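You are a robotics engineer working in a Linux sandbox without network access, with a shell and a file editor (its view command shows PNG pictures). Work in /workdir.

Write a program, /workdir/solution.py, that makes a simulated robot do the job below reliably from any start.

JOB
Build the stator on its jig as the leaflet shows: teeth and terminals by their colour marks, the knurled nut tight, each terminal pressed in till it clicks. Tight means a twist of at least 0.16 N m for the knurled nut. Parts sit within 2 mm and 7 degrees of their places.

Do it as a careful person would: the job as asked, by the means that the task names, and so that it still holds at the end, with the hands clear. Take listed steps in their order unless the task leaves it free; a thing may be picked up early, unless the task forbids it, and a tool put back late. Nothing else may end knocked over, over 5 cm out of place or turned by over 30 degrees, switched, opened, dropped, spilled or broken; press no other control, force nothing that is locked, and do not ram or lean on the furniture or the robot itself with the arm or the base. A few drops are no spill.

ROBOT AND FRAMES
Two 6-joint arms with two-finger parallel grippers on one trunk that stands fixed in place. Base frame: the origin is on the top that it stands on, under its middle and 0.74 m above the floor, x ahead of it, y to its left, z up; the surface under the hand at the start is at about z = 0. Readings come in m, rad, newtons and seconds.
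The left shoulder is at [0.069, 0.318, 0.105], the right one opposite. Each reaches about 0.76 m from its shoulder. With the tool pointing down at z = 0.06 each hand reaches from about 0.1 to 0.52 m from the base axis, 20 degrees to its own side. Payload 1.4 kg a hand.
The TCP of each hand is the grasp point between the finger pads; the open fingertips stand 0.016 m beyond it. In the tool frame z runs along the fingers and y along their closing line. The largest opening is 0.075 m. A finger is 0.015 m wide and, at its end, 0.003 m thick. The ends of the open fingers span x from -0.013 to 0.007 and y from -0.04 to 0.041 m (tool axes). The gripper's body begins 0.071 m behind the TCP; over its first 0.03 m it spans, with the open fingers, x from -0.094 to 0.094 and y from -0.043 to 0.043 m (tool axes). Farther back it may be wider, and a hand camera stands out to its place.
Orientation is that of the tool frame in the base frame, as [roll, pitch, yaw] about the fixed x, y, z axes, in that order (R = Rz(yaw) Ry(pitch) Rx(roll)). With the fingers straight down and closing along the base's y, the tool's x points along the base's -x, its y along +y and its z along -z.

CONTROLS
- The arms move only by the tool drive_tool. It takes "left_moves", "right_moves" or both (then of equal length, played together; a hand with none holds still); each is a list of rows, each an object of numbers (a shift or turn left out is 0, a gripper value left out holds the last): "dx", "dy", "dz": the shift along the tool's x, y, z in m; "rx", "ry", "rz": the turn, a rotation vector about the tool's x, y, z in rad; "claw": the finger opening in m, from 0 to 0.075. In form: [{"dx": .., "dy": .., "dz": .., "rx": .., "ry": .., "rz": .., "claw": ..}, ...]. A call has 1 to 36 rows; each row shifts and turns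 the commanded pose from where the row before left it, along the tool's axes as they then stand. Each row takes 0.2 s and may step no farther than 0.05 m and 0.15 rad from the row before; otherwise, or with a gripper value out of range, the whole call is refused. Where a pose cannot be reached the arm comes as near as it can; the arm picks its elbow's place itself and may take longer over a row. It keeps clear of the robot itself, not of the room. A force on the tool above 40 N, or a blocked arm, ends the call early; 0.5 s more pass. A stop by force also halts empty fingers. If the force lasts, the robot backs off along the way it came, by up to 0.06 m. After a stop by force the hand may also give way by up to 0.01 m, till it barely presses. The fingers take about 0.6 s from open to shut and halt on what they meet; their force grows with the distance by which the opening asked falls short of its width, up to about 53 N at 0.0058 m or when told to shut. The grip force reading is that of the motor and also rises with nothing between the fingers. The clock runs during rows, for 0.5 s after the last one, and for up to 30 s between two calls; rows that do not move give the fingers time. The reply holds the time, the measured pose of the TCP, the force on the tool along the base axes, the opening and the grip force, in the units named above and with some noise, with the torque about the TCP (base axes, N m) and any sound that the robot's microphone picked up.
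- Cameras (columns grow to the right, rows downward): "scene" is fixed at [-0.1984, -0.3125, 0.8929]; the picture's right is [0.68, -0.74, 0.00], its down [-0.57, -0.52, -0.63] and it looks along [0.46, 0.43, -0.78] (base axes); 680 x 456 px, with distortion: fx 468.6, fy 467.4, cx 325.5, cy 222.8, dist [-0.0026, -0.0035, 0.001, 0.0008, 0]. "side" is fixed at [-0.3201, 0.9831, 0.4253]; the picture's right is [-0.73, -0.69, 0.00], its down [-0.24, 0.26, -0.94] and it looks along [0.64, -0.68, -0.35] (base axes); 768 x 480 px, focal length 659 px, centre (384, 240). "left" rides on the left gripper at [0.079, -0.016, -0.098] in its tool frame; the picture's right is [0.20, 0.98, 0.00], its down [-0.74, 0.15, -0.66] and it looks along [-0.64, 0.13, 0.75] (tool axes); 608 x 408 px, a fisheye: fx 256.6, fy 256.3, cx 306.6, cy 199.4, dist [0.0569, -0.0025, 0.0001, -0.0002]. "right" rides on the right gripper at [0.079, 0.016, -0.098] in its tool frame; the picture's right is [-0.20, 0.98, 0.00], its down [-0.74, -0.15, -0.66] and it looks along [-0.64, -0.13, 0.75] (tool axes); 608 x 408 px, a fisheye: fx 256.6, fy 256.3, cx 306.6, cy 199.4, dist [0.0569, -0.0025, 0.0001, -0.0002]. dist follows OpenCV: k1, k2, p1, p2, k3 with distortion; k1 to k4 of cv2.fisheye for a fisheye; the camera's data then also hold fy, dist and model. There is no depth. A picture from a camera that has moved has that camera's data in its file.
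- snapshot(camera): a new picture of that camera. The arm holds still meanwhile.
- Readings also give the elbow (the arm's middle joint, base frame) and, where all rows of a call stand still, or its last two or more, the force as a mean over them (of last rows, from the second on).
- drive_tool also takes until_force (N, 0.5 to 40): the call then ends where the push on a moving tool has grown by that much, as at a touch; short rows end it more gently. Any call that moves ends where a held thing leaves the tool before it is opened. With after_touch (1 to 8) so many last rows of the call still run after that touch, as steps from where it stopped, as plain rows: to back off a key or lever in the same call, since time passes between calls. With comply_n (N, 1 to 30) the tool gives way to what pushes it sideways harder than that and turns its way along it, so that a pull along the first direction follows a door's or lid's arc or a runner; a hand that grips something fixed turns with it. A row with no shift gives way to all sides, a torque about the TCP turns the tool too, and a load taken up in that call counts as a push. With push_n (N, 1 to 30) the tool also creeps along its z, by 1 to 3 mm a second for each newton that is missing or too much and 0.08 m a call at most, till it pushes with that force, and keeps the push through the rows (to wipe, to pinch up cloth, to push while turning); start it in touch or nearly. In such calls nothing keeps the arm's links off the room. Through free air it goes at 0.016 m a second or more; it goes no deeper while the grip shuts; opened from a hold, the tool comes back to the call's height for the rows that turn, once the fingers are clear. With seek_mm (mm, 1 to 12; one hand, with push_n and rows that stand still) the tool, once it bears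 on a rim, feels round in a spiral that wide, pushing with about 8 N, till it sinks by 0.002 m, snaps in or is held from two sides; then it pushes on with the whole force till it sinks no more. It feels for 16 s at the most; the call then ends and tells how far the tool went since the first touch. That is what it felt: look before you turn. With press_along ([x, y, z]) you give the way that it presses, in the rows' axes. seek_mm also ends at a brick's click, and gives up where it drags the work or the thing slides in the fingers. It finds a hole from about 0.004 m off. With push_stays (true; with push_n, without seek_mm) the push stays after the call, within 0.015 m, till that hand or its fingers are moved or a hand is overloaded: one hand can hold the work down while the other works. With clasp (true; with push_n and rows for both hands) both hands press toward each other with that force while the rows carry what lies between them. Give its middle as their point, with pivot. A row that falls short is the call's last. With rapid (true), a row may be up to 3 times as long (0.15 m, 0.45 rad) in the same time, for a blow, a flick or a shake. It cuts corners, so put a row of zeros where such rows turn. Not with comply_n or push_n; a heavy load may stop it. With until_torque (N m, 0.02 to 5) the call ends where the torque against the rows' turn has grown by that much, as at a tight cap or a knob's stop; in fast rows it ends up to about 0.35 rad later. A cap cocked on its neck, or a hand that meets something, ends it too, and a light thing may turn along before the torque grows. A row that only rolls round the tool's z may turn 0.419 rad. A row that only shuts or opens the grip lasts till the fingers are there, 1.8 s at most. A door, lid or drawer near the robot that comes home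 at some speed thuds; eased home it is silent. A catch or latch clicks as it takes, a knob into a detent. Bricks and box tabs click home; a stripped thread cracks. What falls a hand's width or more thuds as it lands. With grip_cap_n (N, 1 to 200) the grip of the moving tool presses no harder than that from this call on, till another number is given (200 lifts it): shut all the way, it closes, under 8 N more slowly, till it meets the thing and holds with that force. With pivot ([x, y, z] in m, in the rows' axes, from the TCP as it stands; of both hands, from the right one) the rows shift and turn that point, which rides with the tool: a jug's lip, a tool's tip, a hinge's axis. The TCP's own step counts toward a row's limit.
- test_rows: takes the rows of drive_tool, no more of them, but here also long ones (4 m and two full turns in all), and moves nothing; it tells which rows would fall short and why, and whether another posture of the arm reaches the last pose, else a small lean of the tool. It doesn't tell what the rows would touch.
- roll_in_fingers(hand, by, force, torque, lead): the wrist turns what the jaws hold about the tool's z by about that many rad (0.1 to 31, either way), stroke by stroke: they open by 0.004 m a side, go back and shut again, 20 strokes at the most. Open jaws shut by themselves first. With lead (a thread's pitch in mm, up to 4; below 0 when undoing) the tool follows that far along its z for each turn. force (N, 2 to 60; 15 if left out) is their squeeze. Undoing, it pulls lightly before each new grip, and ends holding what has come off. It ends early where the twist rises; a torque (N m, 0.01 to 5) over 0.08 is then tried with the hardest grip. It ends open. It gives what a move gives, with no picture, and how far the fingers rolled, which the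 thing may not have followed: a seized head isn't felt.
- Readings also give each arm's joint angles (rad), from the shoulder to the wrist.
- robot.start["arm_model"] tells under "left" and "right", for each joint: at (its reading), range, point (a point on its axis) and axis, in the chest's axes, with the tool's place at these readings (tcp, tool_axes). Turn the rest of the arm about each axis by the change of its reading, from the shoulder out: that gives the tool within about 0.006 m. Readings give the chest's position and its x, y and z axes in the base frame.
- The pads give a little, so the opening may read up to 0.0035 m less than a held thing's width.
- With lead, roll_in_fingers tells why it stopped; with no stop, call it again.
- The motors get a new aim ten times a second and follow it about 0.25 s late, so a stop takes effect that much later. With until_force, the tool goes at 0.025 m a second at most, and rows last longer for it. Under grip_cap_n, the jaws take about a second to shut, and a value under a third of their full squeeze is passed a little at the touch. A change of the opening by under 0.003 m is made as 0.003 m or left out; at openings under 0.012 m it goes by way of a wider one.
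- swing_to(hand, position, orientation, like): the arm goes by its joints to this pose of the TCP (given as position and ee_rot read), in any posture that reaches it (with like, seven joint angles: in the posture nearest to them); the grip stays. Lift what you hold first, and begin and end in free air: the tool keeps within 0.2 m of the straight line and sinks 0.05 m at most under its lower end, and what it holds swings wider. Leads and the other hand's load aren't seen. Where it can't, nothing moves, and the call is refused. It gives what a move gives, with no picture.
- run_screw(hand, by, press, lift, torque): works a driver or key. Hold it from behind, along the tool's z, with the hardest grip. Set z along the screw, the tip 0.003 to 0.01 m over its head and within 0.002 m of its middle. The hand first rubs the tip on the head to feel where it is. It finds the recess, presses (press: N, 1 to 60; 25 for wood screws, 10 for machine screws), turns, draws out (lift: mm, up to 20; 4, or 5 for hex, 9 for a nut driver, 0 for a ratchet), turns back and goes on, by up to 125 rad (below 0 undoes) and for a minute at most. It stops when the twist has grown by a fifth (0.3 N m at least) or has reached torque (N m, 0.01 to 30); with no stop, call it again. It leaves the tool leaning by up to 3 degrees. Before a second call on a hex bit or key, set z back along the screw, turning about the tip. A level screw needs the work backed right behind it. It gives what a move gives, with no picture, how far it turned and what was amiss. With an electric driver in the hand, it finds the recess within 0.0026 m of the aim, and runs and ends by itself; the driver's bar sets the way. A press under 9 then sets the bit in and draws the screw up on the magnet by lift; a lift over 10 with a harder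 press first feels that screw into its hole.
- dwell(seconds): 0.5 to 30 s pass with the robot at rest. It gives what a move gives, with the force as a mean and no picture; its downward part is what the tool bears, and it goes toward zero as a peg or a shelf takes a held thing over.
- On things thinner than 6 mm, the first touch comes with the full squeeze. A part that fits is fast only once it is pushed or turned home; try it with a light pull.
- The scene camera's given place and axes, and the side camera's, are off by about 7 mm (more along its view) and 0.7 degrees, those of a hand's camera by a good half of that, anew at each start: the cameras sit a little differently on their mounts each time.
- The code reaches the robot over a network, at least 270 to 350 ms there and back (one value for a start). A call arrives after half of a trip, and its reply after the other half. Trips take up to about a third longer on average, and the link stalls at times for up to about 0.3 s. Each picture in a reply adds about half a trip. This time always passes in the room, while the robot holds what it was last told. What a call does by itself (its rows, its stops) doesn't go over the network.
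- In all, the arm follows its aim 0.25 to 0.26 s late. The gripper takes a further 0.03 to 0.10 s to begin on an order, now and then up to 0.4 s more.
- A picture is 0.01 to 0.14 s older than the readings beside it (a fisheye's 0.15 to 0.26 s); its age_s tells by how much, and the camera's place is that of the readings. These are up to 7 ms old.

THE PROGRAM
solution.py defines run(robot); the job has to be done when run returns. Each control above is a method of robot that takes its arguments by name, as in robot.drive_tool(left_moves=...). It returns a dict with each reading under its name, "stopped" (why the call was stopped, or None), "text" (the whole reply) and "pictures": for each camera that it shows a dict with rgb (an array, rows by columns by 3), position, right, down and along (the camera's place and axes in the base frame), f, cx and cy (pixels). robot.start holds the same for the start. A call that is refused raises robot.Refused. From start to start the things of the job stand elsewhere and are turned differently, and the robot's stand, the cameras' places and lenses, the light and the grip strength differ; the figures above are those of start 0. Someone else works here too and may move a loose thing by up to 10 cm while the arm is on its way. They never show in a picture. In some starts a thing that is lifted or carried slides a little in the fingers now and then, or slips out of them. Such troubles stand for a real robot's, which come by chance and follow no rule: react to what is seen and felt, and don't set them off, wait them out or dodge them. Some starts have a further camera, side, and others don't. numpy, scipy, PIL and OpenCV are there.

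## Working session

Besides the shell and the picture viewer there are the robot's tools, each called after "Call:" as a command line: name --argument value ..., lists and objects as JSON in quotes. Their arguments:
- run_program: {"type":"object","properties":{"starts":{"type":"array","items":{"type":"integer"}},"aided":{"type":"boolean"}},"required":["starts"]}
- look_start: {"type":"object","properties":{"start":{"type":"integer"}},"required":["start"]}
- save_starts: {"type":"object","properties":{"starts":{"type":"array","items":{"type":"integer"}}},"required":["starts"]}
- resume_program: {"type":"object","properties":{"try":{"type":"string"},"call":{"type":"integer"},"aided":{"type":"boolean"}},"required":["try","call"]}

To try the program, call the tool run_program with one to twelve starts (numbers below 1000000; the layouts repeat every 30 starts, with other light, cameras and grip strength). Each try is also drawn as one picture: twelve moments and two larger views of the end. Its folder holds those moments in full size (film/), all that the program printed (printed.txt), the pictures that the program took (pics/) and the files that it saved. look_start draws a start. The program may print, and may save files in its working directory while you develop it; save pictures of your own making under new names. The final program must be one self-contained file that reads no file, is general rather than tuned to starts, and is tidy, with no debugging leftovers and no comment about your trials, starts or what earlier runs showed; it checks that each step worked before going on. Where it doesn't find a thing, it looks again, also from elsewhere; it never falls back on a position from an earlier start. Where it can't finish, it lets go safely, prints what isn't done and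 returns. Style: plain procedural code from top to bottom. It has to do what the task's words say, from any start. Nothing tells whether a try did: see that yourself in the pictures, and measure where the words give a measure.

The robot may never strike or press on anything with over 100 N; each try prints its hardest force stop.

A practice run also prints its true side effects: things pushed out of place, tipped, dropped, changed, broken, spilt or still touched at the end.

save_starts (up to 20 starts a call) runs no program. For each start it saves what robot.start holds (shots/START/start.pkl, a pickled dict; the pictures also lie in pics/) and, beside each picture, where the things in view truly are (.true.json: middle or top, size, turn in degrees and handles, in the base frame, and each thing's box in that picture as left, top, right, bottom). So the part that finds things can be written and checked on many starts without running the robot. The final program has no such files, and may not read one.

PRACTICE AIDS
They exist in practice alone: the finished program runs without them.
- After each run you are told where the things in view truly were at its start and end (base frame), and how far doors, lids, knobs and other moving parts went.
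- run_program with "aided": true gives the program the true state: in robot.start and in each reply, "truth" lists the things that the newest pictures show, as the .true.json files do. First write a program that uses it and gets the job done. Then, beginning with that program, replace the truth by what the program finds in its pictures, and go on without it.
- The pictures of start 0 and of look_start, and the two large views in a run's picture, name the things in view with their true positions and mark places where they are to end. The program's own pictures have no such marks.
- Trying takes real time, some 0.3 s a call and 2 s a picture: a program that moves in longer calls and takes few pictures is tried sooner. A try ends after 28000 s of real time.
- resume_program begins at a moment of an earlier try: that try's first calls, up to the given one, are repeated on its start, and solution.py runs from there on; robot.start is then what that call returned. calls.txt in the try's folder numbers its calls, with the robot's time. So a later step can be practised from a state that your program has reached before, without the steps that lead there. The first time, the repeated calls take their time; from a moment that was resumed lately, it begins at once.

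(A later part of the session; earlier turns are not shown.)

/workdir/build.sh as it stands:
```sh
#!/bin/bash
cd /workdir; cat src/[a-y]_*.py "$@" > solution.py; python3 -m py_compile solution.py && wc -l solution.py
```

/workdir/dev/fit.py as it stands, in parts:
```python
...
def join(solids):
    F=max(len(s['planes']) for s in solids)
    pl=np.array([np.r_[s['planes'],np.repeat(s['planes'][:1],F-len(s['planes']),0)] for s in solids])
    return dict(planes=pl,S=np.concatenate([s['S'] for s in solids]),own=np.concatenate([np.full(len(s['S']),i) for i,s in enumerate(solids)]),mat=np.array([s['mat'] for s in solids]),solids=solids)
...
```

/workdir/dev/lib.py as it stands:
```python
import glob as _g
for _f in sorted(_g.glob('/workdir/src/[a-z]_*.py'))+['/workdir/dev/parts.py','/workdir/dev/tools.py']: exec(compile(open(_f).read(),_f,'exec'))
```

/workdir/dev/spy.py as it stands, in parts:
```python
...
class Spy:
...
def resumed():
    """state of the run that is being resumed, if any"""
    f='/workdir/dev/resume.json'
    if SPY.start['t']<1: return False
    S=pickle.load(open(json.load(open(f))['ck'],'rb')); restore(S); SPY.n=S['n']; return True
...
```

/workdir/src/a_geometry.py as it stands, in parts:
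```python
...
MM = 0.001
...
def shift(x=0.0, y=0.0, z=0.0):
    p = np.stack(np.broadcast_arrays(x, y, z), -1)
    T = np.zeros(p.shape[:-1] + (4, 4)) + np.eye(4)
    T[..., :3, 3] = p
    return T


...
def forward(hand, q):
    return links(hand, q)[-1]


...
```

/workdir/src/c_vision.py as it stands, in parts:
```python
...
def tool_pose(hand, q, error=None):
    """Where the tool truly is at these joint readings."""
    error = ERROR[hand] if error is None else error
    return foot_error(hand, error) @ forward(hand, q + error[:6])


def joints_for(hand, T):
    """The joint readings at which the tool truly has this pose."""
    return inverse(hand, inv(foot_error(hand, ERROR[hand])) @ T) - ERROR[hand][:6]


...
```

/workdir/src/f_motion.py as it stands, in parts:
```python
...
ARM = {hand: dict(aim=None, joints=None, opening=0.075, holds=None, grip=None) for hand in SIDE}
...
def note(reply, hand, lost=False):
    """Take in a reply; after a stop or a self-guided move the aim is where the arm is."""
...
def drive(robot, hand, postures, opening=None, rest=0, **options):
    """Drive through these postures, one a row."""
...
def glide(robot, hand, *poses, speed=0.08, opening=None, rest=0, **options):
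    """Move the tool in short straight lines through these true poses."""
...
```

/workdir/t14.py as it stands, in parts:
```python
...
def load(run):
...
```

```bash
cd /workdir && cat dev/e3.py | head -50; head -c 2500 runs/005_start2/printed.txt; ls runs/005_start2
```

```text
def aim(h,target,dist,az,tilt,roll=0.0,off=-0.25):
    R=rz(az)@ry(-tilt)@rz(roll)@DOWN
    d=R@np.array([off,0,1.0]); d/=np.linalg.norm(d)
    c=np.array(target)-d*dist
    return c-R@CAMP[h],R
def run(robot):
    init(robot)
    def go(h,p,R,claw=None,pic=True):
        m=margin(h,np.array(p),R)
        if m<0.01: print('skip',h,p,m); return
        r=goq(robot,h,p,R,claw=claw,pad=1)
        if pic: snap(robot,h,r)
        return r
    go('right',[0.33,-0.3,0.17],ry(-0.1)@DOWN,pic=False)
    go('left',[0.25,0.55,0.2],rz(0.9)@ry(-0.3)@DOWN,pic=False)
    go('left',[0.3,0.3,0.22],ry(-0.3)@DOWN,pic=False)
    Rl=rz(-np.pi/2)@ry(-np.pi/2)@DOWN
    go('left',[0.2,0.06,0.30],Rl,pic=False)
    for yaw,claw in ((0,0.075),(np.pi/2,0.075),(np.pi/2,0.013),(0,0.013),(-np.pi/2,0.013),(-np.pi/2,0.075)):
        R=rz(yaw)@DOWN
        r=go('right',np.array([0.24,-0.12,0.33])+R@WT-[0,0,0.0],R,claw=claw,pic=True)
        snap(robot,'left',r)
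    go('left',[0.3,0.3,0.22],ry(-0.3)@DOWN,pic=False)
    for name,t in (('board',(0.417,-0.02,0.01)),('nut',(0.341,-0.177,0.01)),('holder',(0.27,-0.135,0.01)),('tr',(0.25,-0.215,0.005)),('ty',(0.165,-0.035,0.005))):
        az=np.arctan2(t[1]+0.3,t[0]-0.06)
        for tilt,dist,off,z in ((0,0.15,-0.3,0),(0.55,0.11,-0.2,0)):
            p,R=aim('right',t,dist+(0.03 if name=='board' and tilt==0 else 0),az,tilt,off=off)
            if name=='board': p[2]=max(p[2],0.095)
            up=p.copy(); up[2]=0.14
            go('right',up,R,pic=False); go('right',p,R); go('right',up,R,pic=False)
    go('right',[0.33,-0.3,0.17],ry(-0.1)@DOWN,pic=False)
    for name,t in (('jig',(0.285,0.235,0.02)),('sleeve',(0.381,0.62,0.015)),('mandrel',(0.448,0.461,0.07))):
        az=np.arctan2(t[1]-0.3,t[0]-0.06)
        for tilt,dist,off in ((0,0.17,-0.3),(0.5,0.13,-0.2)):
            p,R=aim('left',t,dist,az,tilt,off=off)
            if name=='jig': p[2]=max(p[2],0.095)
            up=p.copy(); up[2]=0.14
            go('left',up,R,pic=False); go('left',p,R); go('left',up,R,pic=False)
    save()
calls.txt
dots.pkl
film
film.png
log.pkl
pics
printed.txt
solution.py
```

```bash
cd /workdir && cat > dev/e8.py <<'EOF'
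def run(robot):
    robot=Spy(robot); resumed(); h='left'; arm=ARM[h]; D=[]
    def rec(tag,r): D.append((tag,r['t'],arm['aim'].copy(),arm['joints'].copy(),r[h+'_ft_force'],r[h+'_moment']))
    def still(tag): rec(tag,drive(robot,h,arm['aim'][None]))
    T0=shift(z=0.025)@tool_pose(h,arm['aim'])
    rec('up',glide(robot,h,T0,speed=0.05))
    for i in range(6): still('still')
    for i in range(3): rec('dwell',note(robot.dwell(seconds=2.0),h))
    rng=np.random.default_rng(0)
    for ax in range(3):
        e=np.eye(3)[ax]
        for s in [1,2,3,4,5,4,3,2,1,0]:
            rec(f'step{ax}',drive(robot,h,joints_for(h,shift(*e*s*MM)@T0)[None]))
    for i in range(36):
        d=rng.normal(size=3)*[0.002,0.006,0.012][i%3]; d[2]=abs(d[2])
        rec('move',glide(robot,h,shift(*d)@T0,speed=[0.01,0.05][i%2])); still('s1'); 
        if i%4==0: still('s2')
    pickle.dump(D,open('servo.pkl','wb'))
EOF
./build.sh dev/spy.py dev/e8.py; echo '{"ck":"/workdir/runs/010_start0/ck_83.pkl"}' > dev/resume.json
```

```text
1414 solution.py
```

Call:
resume_program --try "010_start0" --call 83

```text
start 0: the program ran to its end; ended at 334 s after 121 calls; force stops 0; side effects: st tooth is still touched; picture: runs/011_start0/film.png
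truly, at the start (base frame, m): red wound tooth middle [0.349, 0.102, 0.031], turned -34.0 degrees; red wound tooth middle [0.156, 0.506, 0.031], turned -48.0 degrees; yellow wound tooth middle [0.073, 0.072, 0.031], turned -67.0 degrees; yellow wound tooth middle [0.341, 0.345, 0.031], turned 34.0 degrees; blue wound tooth middle [0.482, 0.086, 0.031], turned 68.0 degrees; blue wound tooth middle [0.455, 0.284, 0.031], turned 31.0 degrees; red wound tooth middle [0.454, 0.381, 0.031], turned 131.0 degrees; red wound tooth middle [0.522, -0.056, 0.031], turned -151.0 degrees; yellow wound tooth middle [0.169, 0.434, 0.031], turned -169.0 degrees; yellow wound tooth middle [0.328, 0.014, 0.031], turned 7.0 degrees; blue wound tooth middle [0.461, 0.336, 0.031], turned -91.0 degrees; blue wound tooth middle [0.411, 0.129, 0.031], turned -113.0 degrees; stator sleeve middle [0.381, 0.62, 0.015], turned 32.0 degrees; centring mandrel middle [0.448, 0.461, 0.041], turned -89.0 degrees; connection board middle [0.417, -0.02, 0.008], turned -85.0 degrees; knurled nut middle [0.341, -0.177, 0.01], turned -69.0 degrees
truly, at the end (base frame, m): red wound tooth middle [0.349, 0.102, 0.031], turned -34.0 degrees; red wound tooth middle [0.29, 0.176, 0.091], turned -75.0 degrees; yellow wound tooth middle [0.073, 0.072, 0.031], turned -67.0 degrees; yellow wound tooth middle [0.341, 0.345, 0.031], turned 34.0 degrees; blue wound tooth middle [0.482, 0.086, 0.031], turned 68.0 degrees; blue wound tooth middle [0.455, 0.284, 0.031], turned 31.0 degrees; red wound tooth middle [0.454, 0.381, 0.031], turned 131.0 degrees; red wound tooth middle [0.522, -0.056, 0.031], turned -151.0 degrees; yellow wound tooth middle [0.169, 0.434, 0.031], turned -169.0 degrees; yellow wound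 tooth middle [0.328, 0.014, 0.031], turned 7.0 degrees; blue wound tooth middle [0.461, 0.336, 0.031], turned -91.0 degrees; blue wound tooth middle [0.411, 0.129, 0.031], turned -113.0 degrees; stator sleeve middle [0.381, 0.62, 0.015], turned 32.0 degrees; centring mandrel middle [0.448, 0.461, 0.041], turned -89.0 degrees; connection board middle [0.417, -0.02, 0.008], turned -85.0 degrees; knurled nut middle [0.341, -0.177, 0.01], turned -69.0 degrees
```

```bash
cd /workdir && cat > t30.py <<'EOF'
exec(open('dev/lib.py').read())
D=pickle.load(open(sys.argv[1]+'/servo.pkl','rb')); h='left'
f=lambda v,k=1:' '.join(f'{x:6.{k}f}' for x in v)
for i,(tag,t,a,q,F,M) in enumerate(D[:int(sys.argv[2])]):
    da=a-D[i-1][2]
    print(f'{tag:6}{t:6.1f} da',f(da[[0,1,2,3,4]]*1e3,0),' err',f((q-a)*1e3),' xyz',f((forward(h,q)-forward(h,a))[:3,3]*1e3))
EOF
python3 t30.py runs/011_start0 72
```

```text
up     162.7 da    -53     37     -3    -42    -10  err    0.7    6.0    9.4   -0.1   -0.0    3.5  xyz   -2.1    0.6   -3.9
still  163.8 da      0      0      0      0      0  err    0.6    6.8    8.7    0.2   -1.2    0.6  xyz   -2.1    0.5   -3.9
still  164.8 da      0      0      0      0      0  err    0.6    6.9    8.6    0.5   -0.8    2.5  xyz   -2.1    0.5   -3.9
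still  165.8 da      0      0      0      0      0  err    0.6    6.9    8.6    0.5   -0.8    2.5  xyz   -2.1    0.5   -3.9
still  166.9 da      0      0      0      0      0  err    0.4    7.2    7.9    0.8   -0.9    2.4  xyz   -2.0    0.5   -3.8
still  168.0 da      0      0      0      0      0  err    0.4    7.2    7.9    0.8   -0.9    2.4  xyz   -2.0    0.5   -3.8
still  169.0 da      0      0      0      0      0  err    0.4    7.2    7.9    0.8   -0.9    2.4  xyz   -2.0    0.5   -3.8
dwell  171.9 da      0      0      0      0      0  err    0.8    7.3    7.3    1.3   -0.8    2.7  xyz   -2.0    0.4   -3.7
dwell  174.8 da      0      0      0      0      0  err    0.6    7.7    6.6    1.6   -0.8    2.6  xyz   -1.9    0.4   -3.6
dwell  177.6 da      0      0      0      0      0  err    0.6    7.7    6.3    2.0   -0.8    2.6  xyz   -1.9    0.4   -3.5
step0  178.7 da     -1      3     -3     -0     -0  err    0.9    4.0    8.2    1.0   -1.0    2.5  xyz   -2.2    0.4   -3.1
step0  179.7 da     -1      3     -3     -0     -0  err    1.9    0.8   11.2    1.7   -0.5    5.4  xyz   -3.1    0.6   -3.1
step0  180.8 da     -1      3     -3     -0     -0  err    2.6   -2.3   11.8    2.1    0.2    5.8  xyz   -3.4    0.6   -2.5
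step0  181.8 da     -1      3     -3     -0     -0  err    2.4   -0.5    7.8    2.8    1.4    5.3  xyz   -2.5    0.5   -1.9
step0  182.9 da     -1      3     -3     -0     -0  err    2.8   -2.2   10.1    3.8    0.2    6.0  xyz   -3.4    0.5   -2.1
step0  183.9 da      1     -3      3      0      0  err    1.4    1.2    6.9    3.3   -0.0    4.6  xyz   -2.4    0.5   -2.1
step0  185.0 da      1     -3      3      0      0  err    0.4    4.5    3.8    3.0   -0.2    3.7  xyz   -1.5    0.4   -2.1
step0  186.0 da      1     -3      3      0      0  err   -0.1    6.7    2.5    1.9   -0.3    3.1  xyz   -0.9    0.3   -2.3
step0  187.1 da      1     -3      3      0      0  err   -1.5   10.1   -0.7    1.5   -0.6    1.7  xyz    0.1    0.2   -2.3
step0  188.2 da      1     -3      3      0      0  err   -2.2    8.3    3.4    1.2   -1.4    0.4  xyz   -0.8    0.7   -2.9
step1  189.2 da     -3     -2      2     -0     -1  err   -0.7    9.4    0.4    3.4   -1.1    1.9  xyz   -0.7    0.2   -2.4
step1  190.3 da     -3     -2      2     -0     -1  err    1.5   10.9   -0.7    3.5   -0.5    5.0  xyz   -0.6   -0.4   -2.5
step1  191.3 da     -3     -2      2     -0     -1  err    3.3   10.4   -0.6    4.5    0.1    3.9  xyz   -1.0   -0.6   -2.4
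step1  192.4 da     -3     -2      2     -0     -1  err    1.3   10.5    1.6    4.3   -0.5    3.2  xyz   -1.4    0.0   -3.0
step1  193.4 da     -3     -2      2     -0     -1  err    0.7   10.1    0.0    5.0    1.0    4.5  xyz   -1.0    0.2   -2.5
step1  194.5 da      3      2     -2      0      1  err    0.5    8.3    4.4    4.2    1.7    3.5  xyz   -1.8    0.8   -3.2
step1  195.6 da      3      2     -2      0      1  err   -4.7    5.5    7.1    2.2   -0.8   -1.8  xyz   -1.6    2.0   -3.2
step1  196.6 da      3      2     -2      0      1  err   -6.1    4.8    7.4    2.9   -2.1   -5.1  xyz   -1.8    2.4   -3.1
step1  197.7 da      3      2     -2      0      1  err   -6.1    3.9    7.5    3.6   -2.1   -5.1  xyz   -2.0    2.4   -2.9
step1  198.8 da      3      2     -2      0      1  err   -5.4    1.6    8.9    1.6   -2.3   -4.8  xyz   -2.0    2.2   -2.7
step2  199.8 da     -0     -0     -4      4     -0  err   -5.2    2.2   10.4   -1.1   -3.0   -4.7  xyz   -1.8    1.9   -3.2
step2  200.9 da     -0     -0     -4      4     -0  err   -3.1    2.6    8.3    2.2   -1.1   -2.4  xyz   -2.1    1.7   -2.8
step2  201.9 da     -0     -0     -4      4     -0  err   -2.3    2.4   12.1    0.3   -2.3   -1.4  xyz   -2.7    1.5   -3.7
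step2  203.0 da     -0     -0     -4      4     -0  err   -2.8    2.5   12.5   -3.1   -2.6   -2.3  xyz   -2.0    1.3   -3.8
step2  204.0 da     -0     -0     -4      4     -0  err   -2.9    3.6    7.1    1.3   -2.5   -1.5  xyz   -1.7    1.2   -2.7
step2  205.1 da      0      0      4     -4      0  err   -1.1    1.8    4.8    4.1   -0.9    0.1  xyz   -1.9    1.0   -1.7
step2  206.1 da      0      0      4     -4      0  err   -2.9    1.4    1.7    6.0   -2.7   -1.8  xyz   -1.6    1.1   -0.8
step2  207.2 da      0      0      4     -4      0  err   -0.8    0.4    1.0    8.0   -2.3    0.3  xyz   -2.1    0.7   -0.4
step2  208.2 da      0      0      4     -4      0  err   -1.8    2.8   -2.1   11.4   -2.3   -0.4  xyz   -2.0    1.0   -0.2
step2  209.3 da      0      0      4     -4      0  err   -1.8    2.7   -4.0   13.4   -2.3   -0.4  xyz   -2.0    1.0    0.3
move   210.6 da      1      1     -6      5      0  err   -2.3    1.6    3.7    6.7   -2.4   -0.9  xyz   -2.2    1.3   -1.4
s1     211.6 da      0      0      0      0      0  err   -2.3    1.6    3.7    6.7   -2.4   -0.9  xyz   -2.2    1.3   -1.4
s2     212.7 da      0      0      0      0      0  err   -2.3    1.6    3.7    6.7   -2.4   -0.9  xyz   -2.2    1.3   -1.4
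move   213.9 da      9      6    -10      5      2  err   -5.9   -1.4   11.4    1.3   -3.1   -4.5  xyz   -2.5    2.5   -2.6
s1     215.0 da      0      0      0      0      0  err   -5.9   -1.5   11.4    1.2   -3.3   -5.5  xyz   -2.5    2.5   -2.6
move   218.5 da    -68     29    -51     12    -13  err    1.3    1.9    6.9    2.9    2.5    4.5  xyz   -2.1    0.7   -2.4
s1     219.6 da      0      0      0      0      0  err    1.6    2.1    6.4    3.4    2.5    4.8  xyz   -2.1    0.6   -2.3
move   221.2 da     67    -43     73    -19     13  err   -3.8    7.3   -0.5   10.4   -6.9   -4.4  xyz   -2.2    1.0   -1.7
s1     222.3 da      0      0      0      0      0  err   -3.8    7.3   -0.5   10.4   -6.9   -4.4  xyz   -2.2    1.0   -1.7
move   225.0 da     18    -39      6     36      3  err   -2.6    7.7    0.5    2.4  -11.0   -4.2  xyz   -1.1   -0.7   -1.9
s1     226.0 da      0      0      0      0      0  err   -3.1    7.9    0.8    1.9  -11.1   -4.7  xyz   -1.0   -0.6   -2.0
s2     227.1 da      0      0      0      0      0  err   -3.1    7.9    0.8    1.9  -11.1   -4.7  xyz   -1.0   -0.6   -2.0
move   228.6 da      9     27    -10    -15      2  err   -2.5   -4.3   10.5    9.0  -10.0   -3.4  xyz   -4.9    1.4   -1.8
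s1     229.6 da      0      0      0      0      0  err   -2.5   -4.3   10.5    9.0  -10.0   -3.4  xyz   -4.9    1.4   -1.8
move   232.1 da    -43     18     -2    -23     -8  err    4.2   -2.8    6.3   12.6   -2.3    6.0  xyz   -4.8    0.3   -1.1
s1     233.2 da      0      0      0      0      0  err    4.5   -2.6    5.8   13.0   -2.2    6.4  xyz   -4.8    0.2   -1.0
move   234.6 da      9     35    -41      7      2  err   -2.2   -3.4   10.2    6.6   -3.8   -1.5  xyz   -3.9    1.8   -1.9
s1     235.7 da      0      0      0      0      0  err   -2.2   -3.4   10.2    6.6   -3.8   -1.5  xyz   -3.9    1.8   -1.9
move   237.8 da    -20      1    -27     23     -4  err    2.9    0.1    7.3    3.1    1.6    5.9  xyz   -2.5    0.3   -2.0
s1     238.8 da      0      0      0      0      0  err    2.0   -1.1    8.5    1.7   -0.1    4.8  xyz   -2.5    0.3   -2.0
s2     239.8 da      0      0      0      0      0  err    1.9   -0.8    8.2    1.6   -0.1    4.7  xyz   -2.4    0.3   -2.0
move   241.3 da     25    -40     71    -27      5  err   -1.5    6.2   -0.1   11.3   -3.7   -2.2  xyz   -2.5    1.0   -1.6
s1     242.3 da      0      0      0      0      0  err   -0.7    6.2   -0.1   11.4   -3.6   -1.4  xyz   -2.6    0.8   -1.6
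move   244.0 da      8    -14     11      4      1  err   -4.0    7.4   -0.1    5.3   -6.0   -5.3  xyz   -1.1    0.7   -1.8
s1     245.1 da      0      0      0      0      0  err   -4.0    7.4   -0.1    5.3   -6.0   -5.3  xyz   -1.1    0.7   -1.8
move   246.6 da    -31     36    -47      5     -6  err    3.9   -2.9    7.5    4.6    0.3    6.7  xyz   -3.1   -0.0   -1.3
s1     247.7 da      0      0      0      0      0  err    4.3   -2.8    7.4    4.7    0.3    7.1  xyz   -3.1   -0.1   -1.3
move   249.7 da     21    -22     31     -6      4  err   -4.3    7.1   -1.9    9.1   -4.4   -5.4  xyz   -1.4    1.2   -1.3
s1     250.8 da      0      0      0      0      0  err   -4.3    7.1   -1.9    9.1   -4.4   -5.4  xyz   -1.4    1.2   -1.3
s2     251.8 da      0      0      0      0      0  err   -4.3    7.1   -1.6    8.7   -4.4   -5.4  xyz   -1.4    1.2   -1.4
move   253.3 da      9     47    -75     29      2  err   -2.4   -4.0    9.5    2.0   -4.4   -2.6  xyz   -2.6    1.2   -1.5
s1     254.4 da      0      0      0      0      0  err   -2.1   -3.9    9.3    2.0   -4.4   -2.2  xyz   -2.6    1.1   -1.5
```

```bash
cd /workdir; ls; ls src dev runs | head -120; wc -l src/*.py
```

```text
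__pycache__
build.sh
dev
mont.py
mt.py
pics
runs
shots
solution.py
src
start0
t1.py
t10.py
t11.py
t12.py
t13.py
t14.py
t15.py
t16.py
t17.py
t18.py
t19.py
t2.py
t20.py
t21.py
t22.py
t23.py
t24.py
t25.py
t26.py
t27.py
t28.py
t29.py
t3.py
t30.py
t4.py
t5.py
t6.py
t7.py
t8.py
t9.py
v
dev:
base.py
cam.py
dots.py
e1.py
e2.py
e3.py
e4.py
e5.py
e6.py
e7.py
e8.py
fake.py
fit.py
k.py
lib.py
parts.py
resume.json
spy.py
tools.py

runs:
002_start1
004_start0
005_start2
006_start0
007_start0
008_start1
008_start3
008_start4
008_start6
009_start0
009_start10
009_start12
009_start13
009_start14
009_start15
009_start16
009_start17
009_start19
009_start2
009_start7
009_start8
010_start0
010_start2
011_start0

src:
a_geometry.py
b_models.py
c_vision.py
d_calibration.py
e_finding.py
f_motion.py
g_survey.py
h_planning.py
i_handling.py
  124 src/a_geometry.py
  122 src/b_models.py
  188 src/c_vision.py
  139 src/d_calibration.py
  279 src/e_finding.py
  216 src/f_motion.py
   67 src/g_survey.py
  140 src/h_planning.py
   79 src/i_handling.py
 1354 total
```

```bash
cd /workdir; cat src/a_geometry.py src/b_models.py
```

```text
import cv2
import numpy as np
from scipy.linalg import block_diag
from scipy.optimize import least_squares
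from scipy.spatial import ConvexHull
from scipy.spatial.transform import Rotation

inv, norm = np.linalg.inv, np.linalg.norm
MM = 0.001


# ---------------------------------------------------------------- poses (4 x 4, may be stacked)

def turn(axis, angle):
    c, s = np.cos(angle), np.sin(angle)
    T = np.zeros(np.shape(angle) + (4, 4)) + np.eye(4)
    i, j = (axis + 1) % 3, (axis + 2) % 3
    T[..., i, i], T[..., i, j], T[..., j, i], T[..., j, j] = c, -s, s, c
    return T


def rx(angle):
    return turn(0, angle)


def ry(angle):
    return turn(1, angle)


def rz(angle):
    return turn(2, angle)


def shift(x=0.0, y=0.0, z=0.0):
    p = np.stack(np.broadcast_arrays(x, y, z), -1)
    T = np.zeros(p.shape[:-1] + (4, 4)) + np.eye(4)
    T[..., :3, 3] = p
    return T


def twist(v):
    """The pose for a shift and a rotation vector."""
    T = shift(*v[:3])
    T[..., :3, :3] = Rotation.from_rotvec(np.array(v[3:6]).T).as_matrix()
    return T


def untwist(T):
    return np.concatenate([T[..., :3, 3], Rotation.from_matrix(T[..., :3, :3]).as_rotvec()], -1)


def apply(T, points):
    return points @ np.swapaxes(T[..., :3, :3], -1, -2) + (T[..., None, :3, 3] if T.ndim > 2 else T[:3, 3])


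def unit(v):
    return v / (norm(v, axis=-1, keepdims=True) + 1e-12)


def grid(*axes):
    return np.stack(np.meshgrid(*axes, indexing='ij'), -1).reshape(-1, len(axes))


def compose(A, B):
    """Every pose of A times every pose of B."""
    return (A.reshape(-1, 1, 4, 4) @ B.reshape(1, -1, 4, 4)).reshape(-1, 4, 4)


def around(count):
    return np.arange(count) * 2 * np.pi / count


DOWN = ry(np.pi)


# ---------------------------------------------------------------- the arms

SIDE = {'left': 1.0, 'right': -1.0}
LOW = np.array([-2.583, -1.536, 0.035, -1.536, 0.035, -2.059])
HIGH = np.array([3.019, 2.059, 3.054, 1.536, 3.107, 2.059])
WRIST_TO_TCP = shift(0.044, 0, 0.1662)


def foot(hand):
    return shift(0.06, 0.3 * SIDE[hand])


def links(hand, q):
    """The frames of shoulder, elbow, wrist pitch, wrist centre and tool."""
    s, q = SIDE[hand], np.moveaxis(q, -1, 0)
    shoulder = foot(hand) @ rz(-s * q[0]) @ shift(0.02, 0, 0.105) @ ry(q[1])
    elbow = shoulder @ shift(z=0.264) @ ry(q[2] - np.pi / 2)
    pitch = elbow @ shift(0.245, 0, 0.06) @ ry(q[3] - np.pi / 2)
    wrist = pitch @ shift(z=-0.074) @ rx(s * (q[4] - np.pi / 2))
    return shoulder, elbow, pitch, wrist, wrist @ rz(s * q[5]) @ DOWN @ WRIST_TO_TCP


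def forward(hand, q):
    return links(hand, q)[-1]


def inverse(hand, T):
    """The joint angles for a tool pose; NaN where it is too far."""
    s = SIDE[hand]
    wrist = inv(foot(hand) @ shift(z=0.105)) @ T @ inv(WRIST_TO_TCP)
    x, y, z = np.moveaxis(wrist[..., :3, 3], -1, 0)
    heading = np.arctan2(y, x)
    M = rz(-heading) @ wrist @ DOWN
    pitch = np.arctan2(M[..., 0, 2], M[..., 2, 2])
    r, z = np.hypot(x, y) - 0.02 + 0.074 * np.sin(pitch), z + 0.074 * np.cos(pitch)
    a, b, d = 0.264, np.hypot(0.245, 0.06), np.hypot(r, z)
    with np.errstate(invalid='ignore'):
        q2 = np.arctan2(r, z) - np.arccos((a * a + d * d - b * b) / (2 * a * d))
        q3 = np.arccos((d * d - a * a - b * b) / (2 * a * b)) + np.arctan2(0.06, 0.245)
    q5 = np.pi / 2 - s * np.arcsin(np.clip(M[..., 1, 2], -1, 1))
    q6 = s * np.arctan2(M[..., 1, 0], M[..., 1, 1])
    return np.stack([-s * heading, q2, q3, pitch + np.pi - q2 - q3, q5, q6], -1)


def slack(q):
    """How far the nearest joint is from its limit; below 0 out of reach."""
    return np.nan_to_num(np.minimum(q - LOW, HIGH - q).min(-1), nan=-1.0)


# ---------------------------------------------------------------- shapes of the things (in mm)

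RED, YELLOW, BLUE, COPPER, BRASS, GREEN, STEEL, DARK, METAL, PAPER, BACKGROUND = range(11)
COLOUR_NAMES = ('red', 'yellow', 'blue')
TINT = np.array([[170, 42, 38], [195, 155, 35], [38, 78, 165], [115, 58, 28], [135, 95, 35],
                 [30, 100, 52], [90, 90, 90], [42, 42, 42], [125, 125, 125], [220, 220, 220], [140, 140, 140]], float)


def box(x0, x1, half_y, z0, z1):
    return grid([x0, x1], [-half_y, half_y], [z0, z1])


def lathe(profile, x=0.0, y=0.0, sides=40):
    """The corners of a round body from (radius, height) pairs."""
    return np.array([[x + r * np.cos(a), y + r * np.sin(a), z] for r, z in profile for a in around(sides) + np.pi / sides])


def rod(radius, z0, z1, x=0.0, y=0.0, sides=32):
    return lathe([(radius, z0), (radius, z1)], x, y, sides)


def ring(profile, sides):
    corners = lathe(profile, sides=sides).reshape(len(profile), sides, 3)
    return [np.r_[corners[:, i - 1], corners[:, i]] for i in range(sides)]


def shape(solids, step=1.5 * MM):
    """Convex solids (corners, material) as planes, with sample points on their edges and faces."""
    planes, edges, owner, skin = [], [], [], []
    rng = np.random.default_rng(0)
    for index, (corners, material) in enumerate(solids):
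        hull = ConvexHull(np.array(corners, float) * MM)
        normals = hull.equations[:, :3]
        planes.append(np.unique(hull.equations.round(6), axis=0))
        for k, simplex in enumerate(hull.simplices):
            for j, other in enumerate(hull.neighbors[k]):
                if other > k and normals[k] @ normals[other] < 0.99999:
                    a, b = hull.points[np.delete(simplex, j)]
                    count = max(1, int(norm(b - a) / step + 0.5))
                    edges += [(a + (b - a) * (i + 0.5) / count, (b - a) / count, normals[k], normals[other]) for i in range(count)]
                    owner += [index] * count
            a, b, c = hull.points[simplex]
            count = int(norm(np.cross(b - a, c - a)) / 2 / (2.5 * step) ** 2 + rng.random())
            skin += [(*(w @ hull.points[simplex]), *normals[k], material) for w in rng.dirichlet([1, 1, 1], count)]
    most = max(map(len, planes))
    skin = np.array(skin)
    return dict(planes=np.array([np.resize(p, (most, 4)) for p in planes]), edges=np.array(edges), owner=np.array(owner),
                material=np.array([m for _, m in solids] + [BACKGROUND]), corners=[np.array(c, float) * MM for c, _ in solids],
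                skin=skin[:, :3], normals=skin[:, 3:6], paint=skin[:, 6].astype(int), patch=(2.5 * step) ** 2)


def first_hit(model, eye, rays):
    """Which solid each ray meets first (-1: none), and after how many ray lengths."""
    planes = model['planes']
    slope = (rays @ planes[..., :3].reshape(-1, 3).T).reshape(len(rays), *planes.shape[:2])
    t = -(planes[..., 3] + planes[..., :3] @ eye) / np.where(np.abs(slope) < 1e-12, 1e-12, slope)
    enter, leave = np.where(slope < 0, t, 0).max(2), np.where(slope >= 0, t, np.inf).min(2)
    enter = np.where(enter < leave, enter, np.inf)
    return np.where(np.isfinite(enter.min(1)), enter.argmin(1), -1), enter.min(1)



SIGHT_LINES = unit(grid(*[np.arange(-2, 3)] * 3)[np.abs(grid(*[np.arange(-2, 3)] * 3)).max(1) == 2])


def part(solids, step=1.5 * MM, count=260):
    """A shape with a few points on its outside, and how much of each shows along every line of sight."""
    model = shape(solids, step)
    planes, lifted = model['planes'], model['skin'] + 0.2 * MM * model['normals']
    bare = np.nonzero((np.einsum('spk,nk->nsp', planes[..., :3], lifted) + planes[..., 3]).max(2).min(1) > 0)[0]
    bare = np.random.default_rng(0).permutation(bare)
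    share = np.minimum(1, count / 3 / np.bincount(model['paint'][bare]).clip(1))[model['paint'][bare]]
    chosen = np.random.default_rng(1).random(len(bare)) < share
    bare, area = bare[chosen], model['patch'] / share[chosen]
    dots, normals = model['skin'][bare], model['normals'][bare]
    shows = []
    for line in SIGHT_LINES:
        alike = [model['material'][first_hit(model, line, dots + 1.2 * MM * aside - line)[0]] == model['paint'][bare]
                 for aside in np.linalg.svd(line[None])[2][[1, 2, 1, 2]] * [[1], [1], [-1], [-1]]]
        shows.append(area * np.maximum(normals @ line, 0) * (first_hit(model, line, dots - line)[1] > 0.9995) * np.mean(alike, 0) ** 3)
    corners = np.concatenate(model['corners'])
    extremes = corners[np.unique((corners @ SIGHT_LINES.T).argmax(0))]
    return dict(model, dots=dots, paint=model['paint'][bare], shows=np.array(shows, np.float32), hull=extremes,
                outer=np.r_[extremes, dots[::2]], middle=(corners.min(0) + corners.max(0)) / 2)


def tooth(colour):
    """A wound tooth, its foot at the origin and its back toward x."""
    back = [(np.sqrt(51.74 ** 2 - y * y) - 39, y, z) for y in np.linspace(-12.75, 12.75, 7) for z in (8.6, 48.2)]
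    coil = [(x, side * (1.7 + 4 * np.cos(a)), z + up * 4 * np.sin(a))
            for x in (-4.4, 4.45) for side in (1, -1) for z, up in ((52, 1), (5.3, -1)) for a in (0, 0.5, 1, 1.57)]
    return part([(box(-8.7, -6.4, 7.3, 8.6, 48.2), STEEL), (np.r_[back, grid([6.45], [-11.6, 11.6], [8.6, 48.2])], STEEL),
                 (box(-6.4, -4.4, 7.1, 0, 60.5), colour), (box(4.45, 6.45, 7.2, 0, 60.5), colour),
                 (box(0.75, 4.45, 7.2, 58.7, 60.5), colour), (coil, COPPER)])


def sleeve():
    handles = [np.r_[box(58 * s, 84 * s, 7, 8, 28), box(58 * s, 84 * s, 5, 6, 30), box(58 * s, 86 * s, 5, 8, 28)] for s in (1, -1)]
    return part([(c, METAL) for c in ring([(52.7, 0), (59, 0), (59, 29), (58, 30), (52.7, 30)], 36)] + [(c, DARK) for c in handles], 3 * MM)


def mandrel():
    return part([(lathe([(29.3, 0), (29.3, 50.5), (28.3, 51.5)]), STEEL),
                 (lathe([(11.4, 51.5), (11.4, 63.5), (10.4, 64.5)], sides=24), METAL), (rod(3.5, 64.5, 82, sides=12), METAL)], 2 * MM)


SOCKETS = {colour: rz(np.radians(angle)) @ shift(0.035) for colour, angle in ((RED, 180), (YELLOW, -60), (BLUE, 60))}


def board():
    sockets = [(rod(6.75, 2, 11.5, *T[:2, 3] / MM, 20), colour) for colour, T in SOCKETS.items()]
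    return part([(rod(46.7, 0, 2, sides=48), GREEN), (rod(18.1, 2, 15.3), DARK)] + sockets)


def nut():
    return part([(lathe([(13.4, 4.5), (14.6, 5.7), (14.6, 19.2), (13.4, 20.4)], sides=32), BRASS), (rod(11.2, 0, 4.5), STEEL)])


def terminal(colour):
    """A terminal, the tip of its long pin at the origin."""
    return part([(lathe([(6, 7), (6, 25.5), (5, 26.5)], sides=20), colour),
                 (lathe([(1.8, 0), (2.5, 0.8), (2.5, 7)], sides=12), BRASS), (rod(2, 26.5, 30, sides=12), BRASS)], 0.8 * MM)
```

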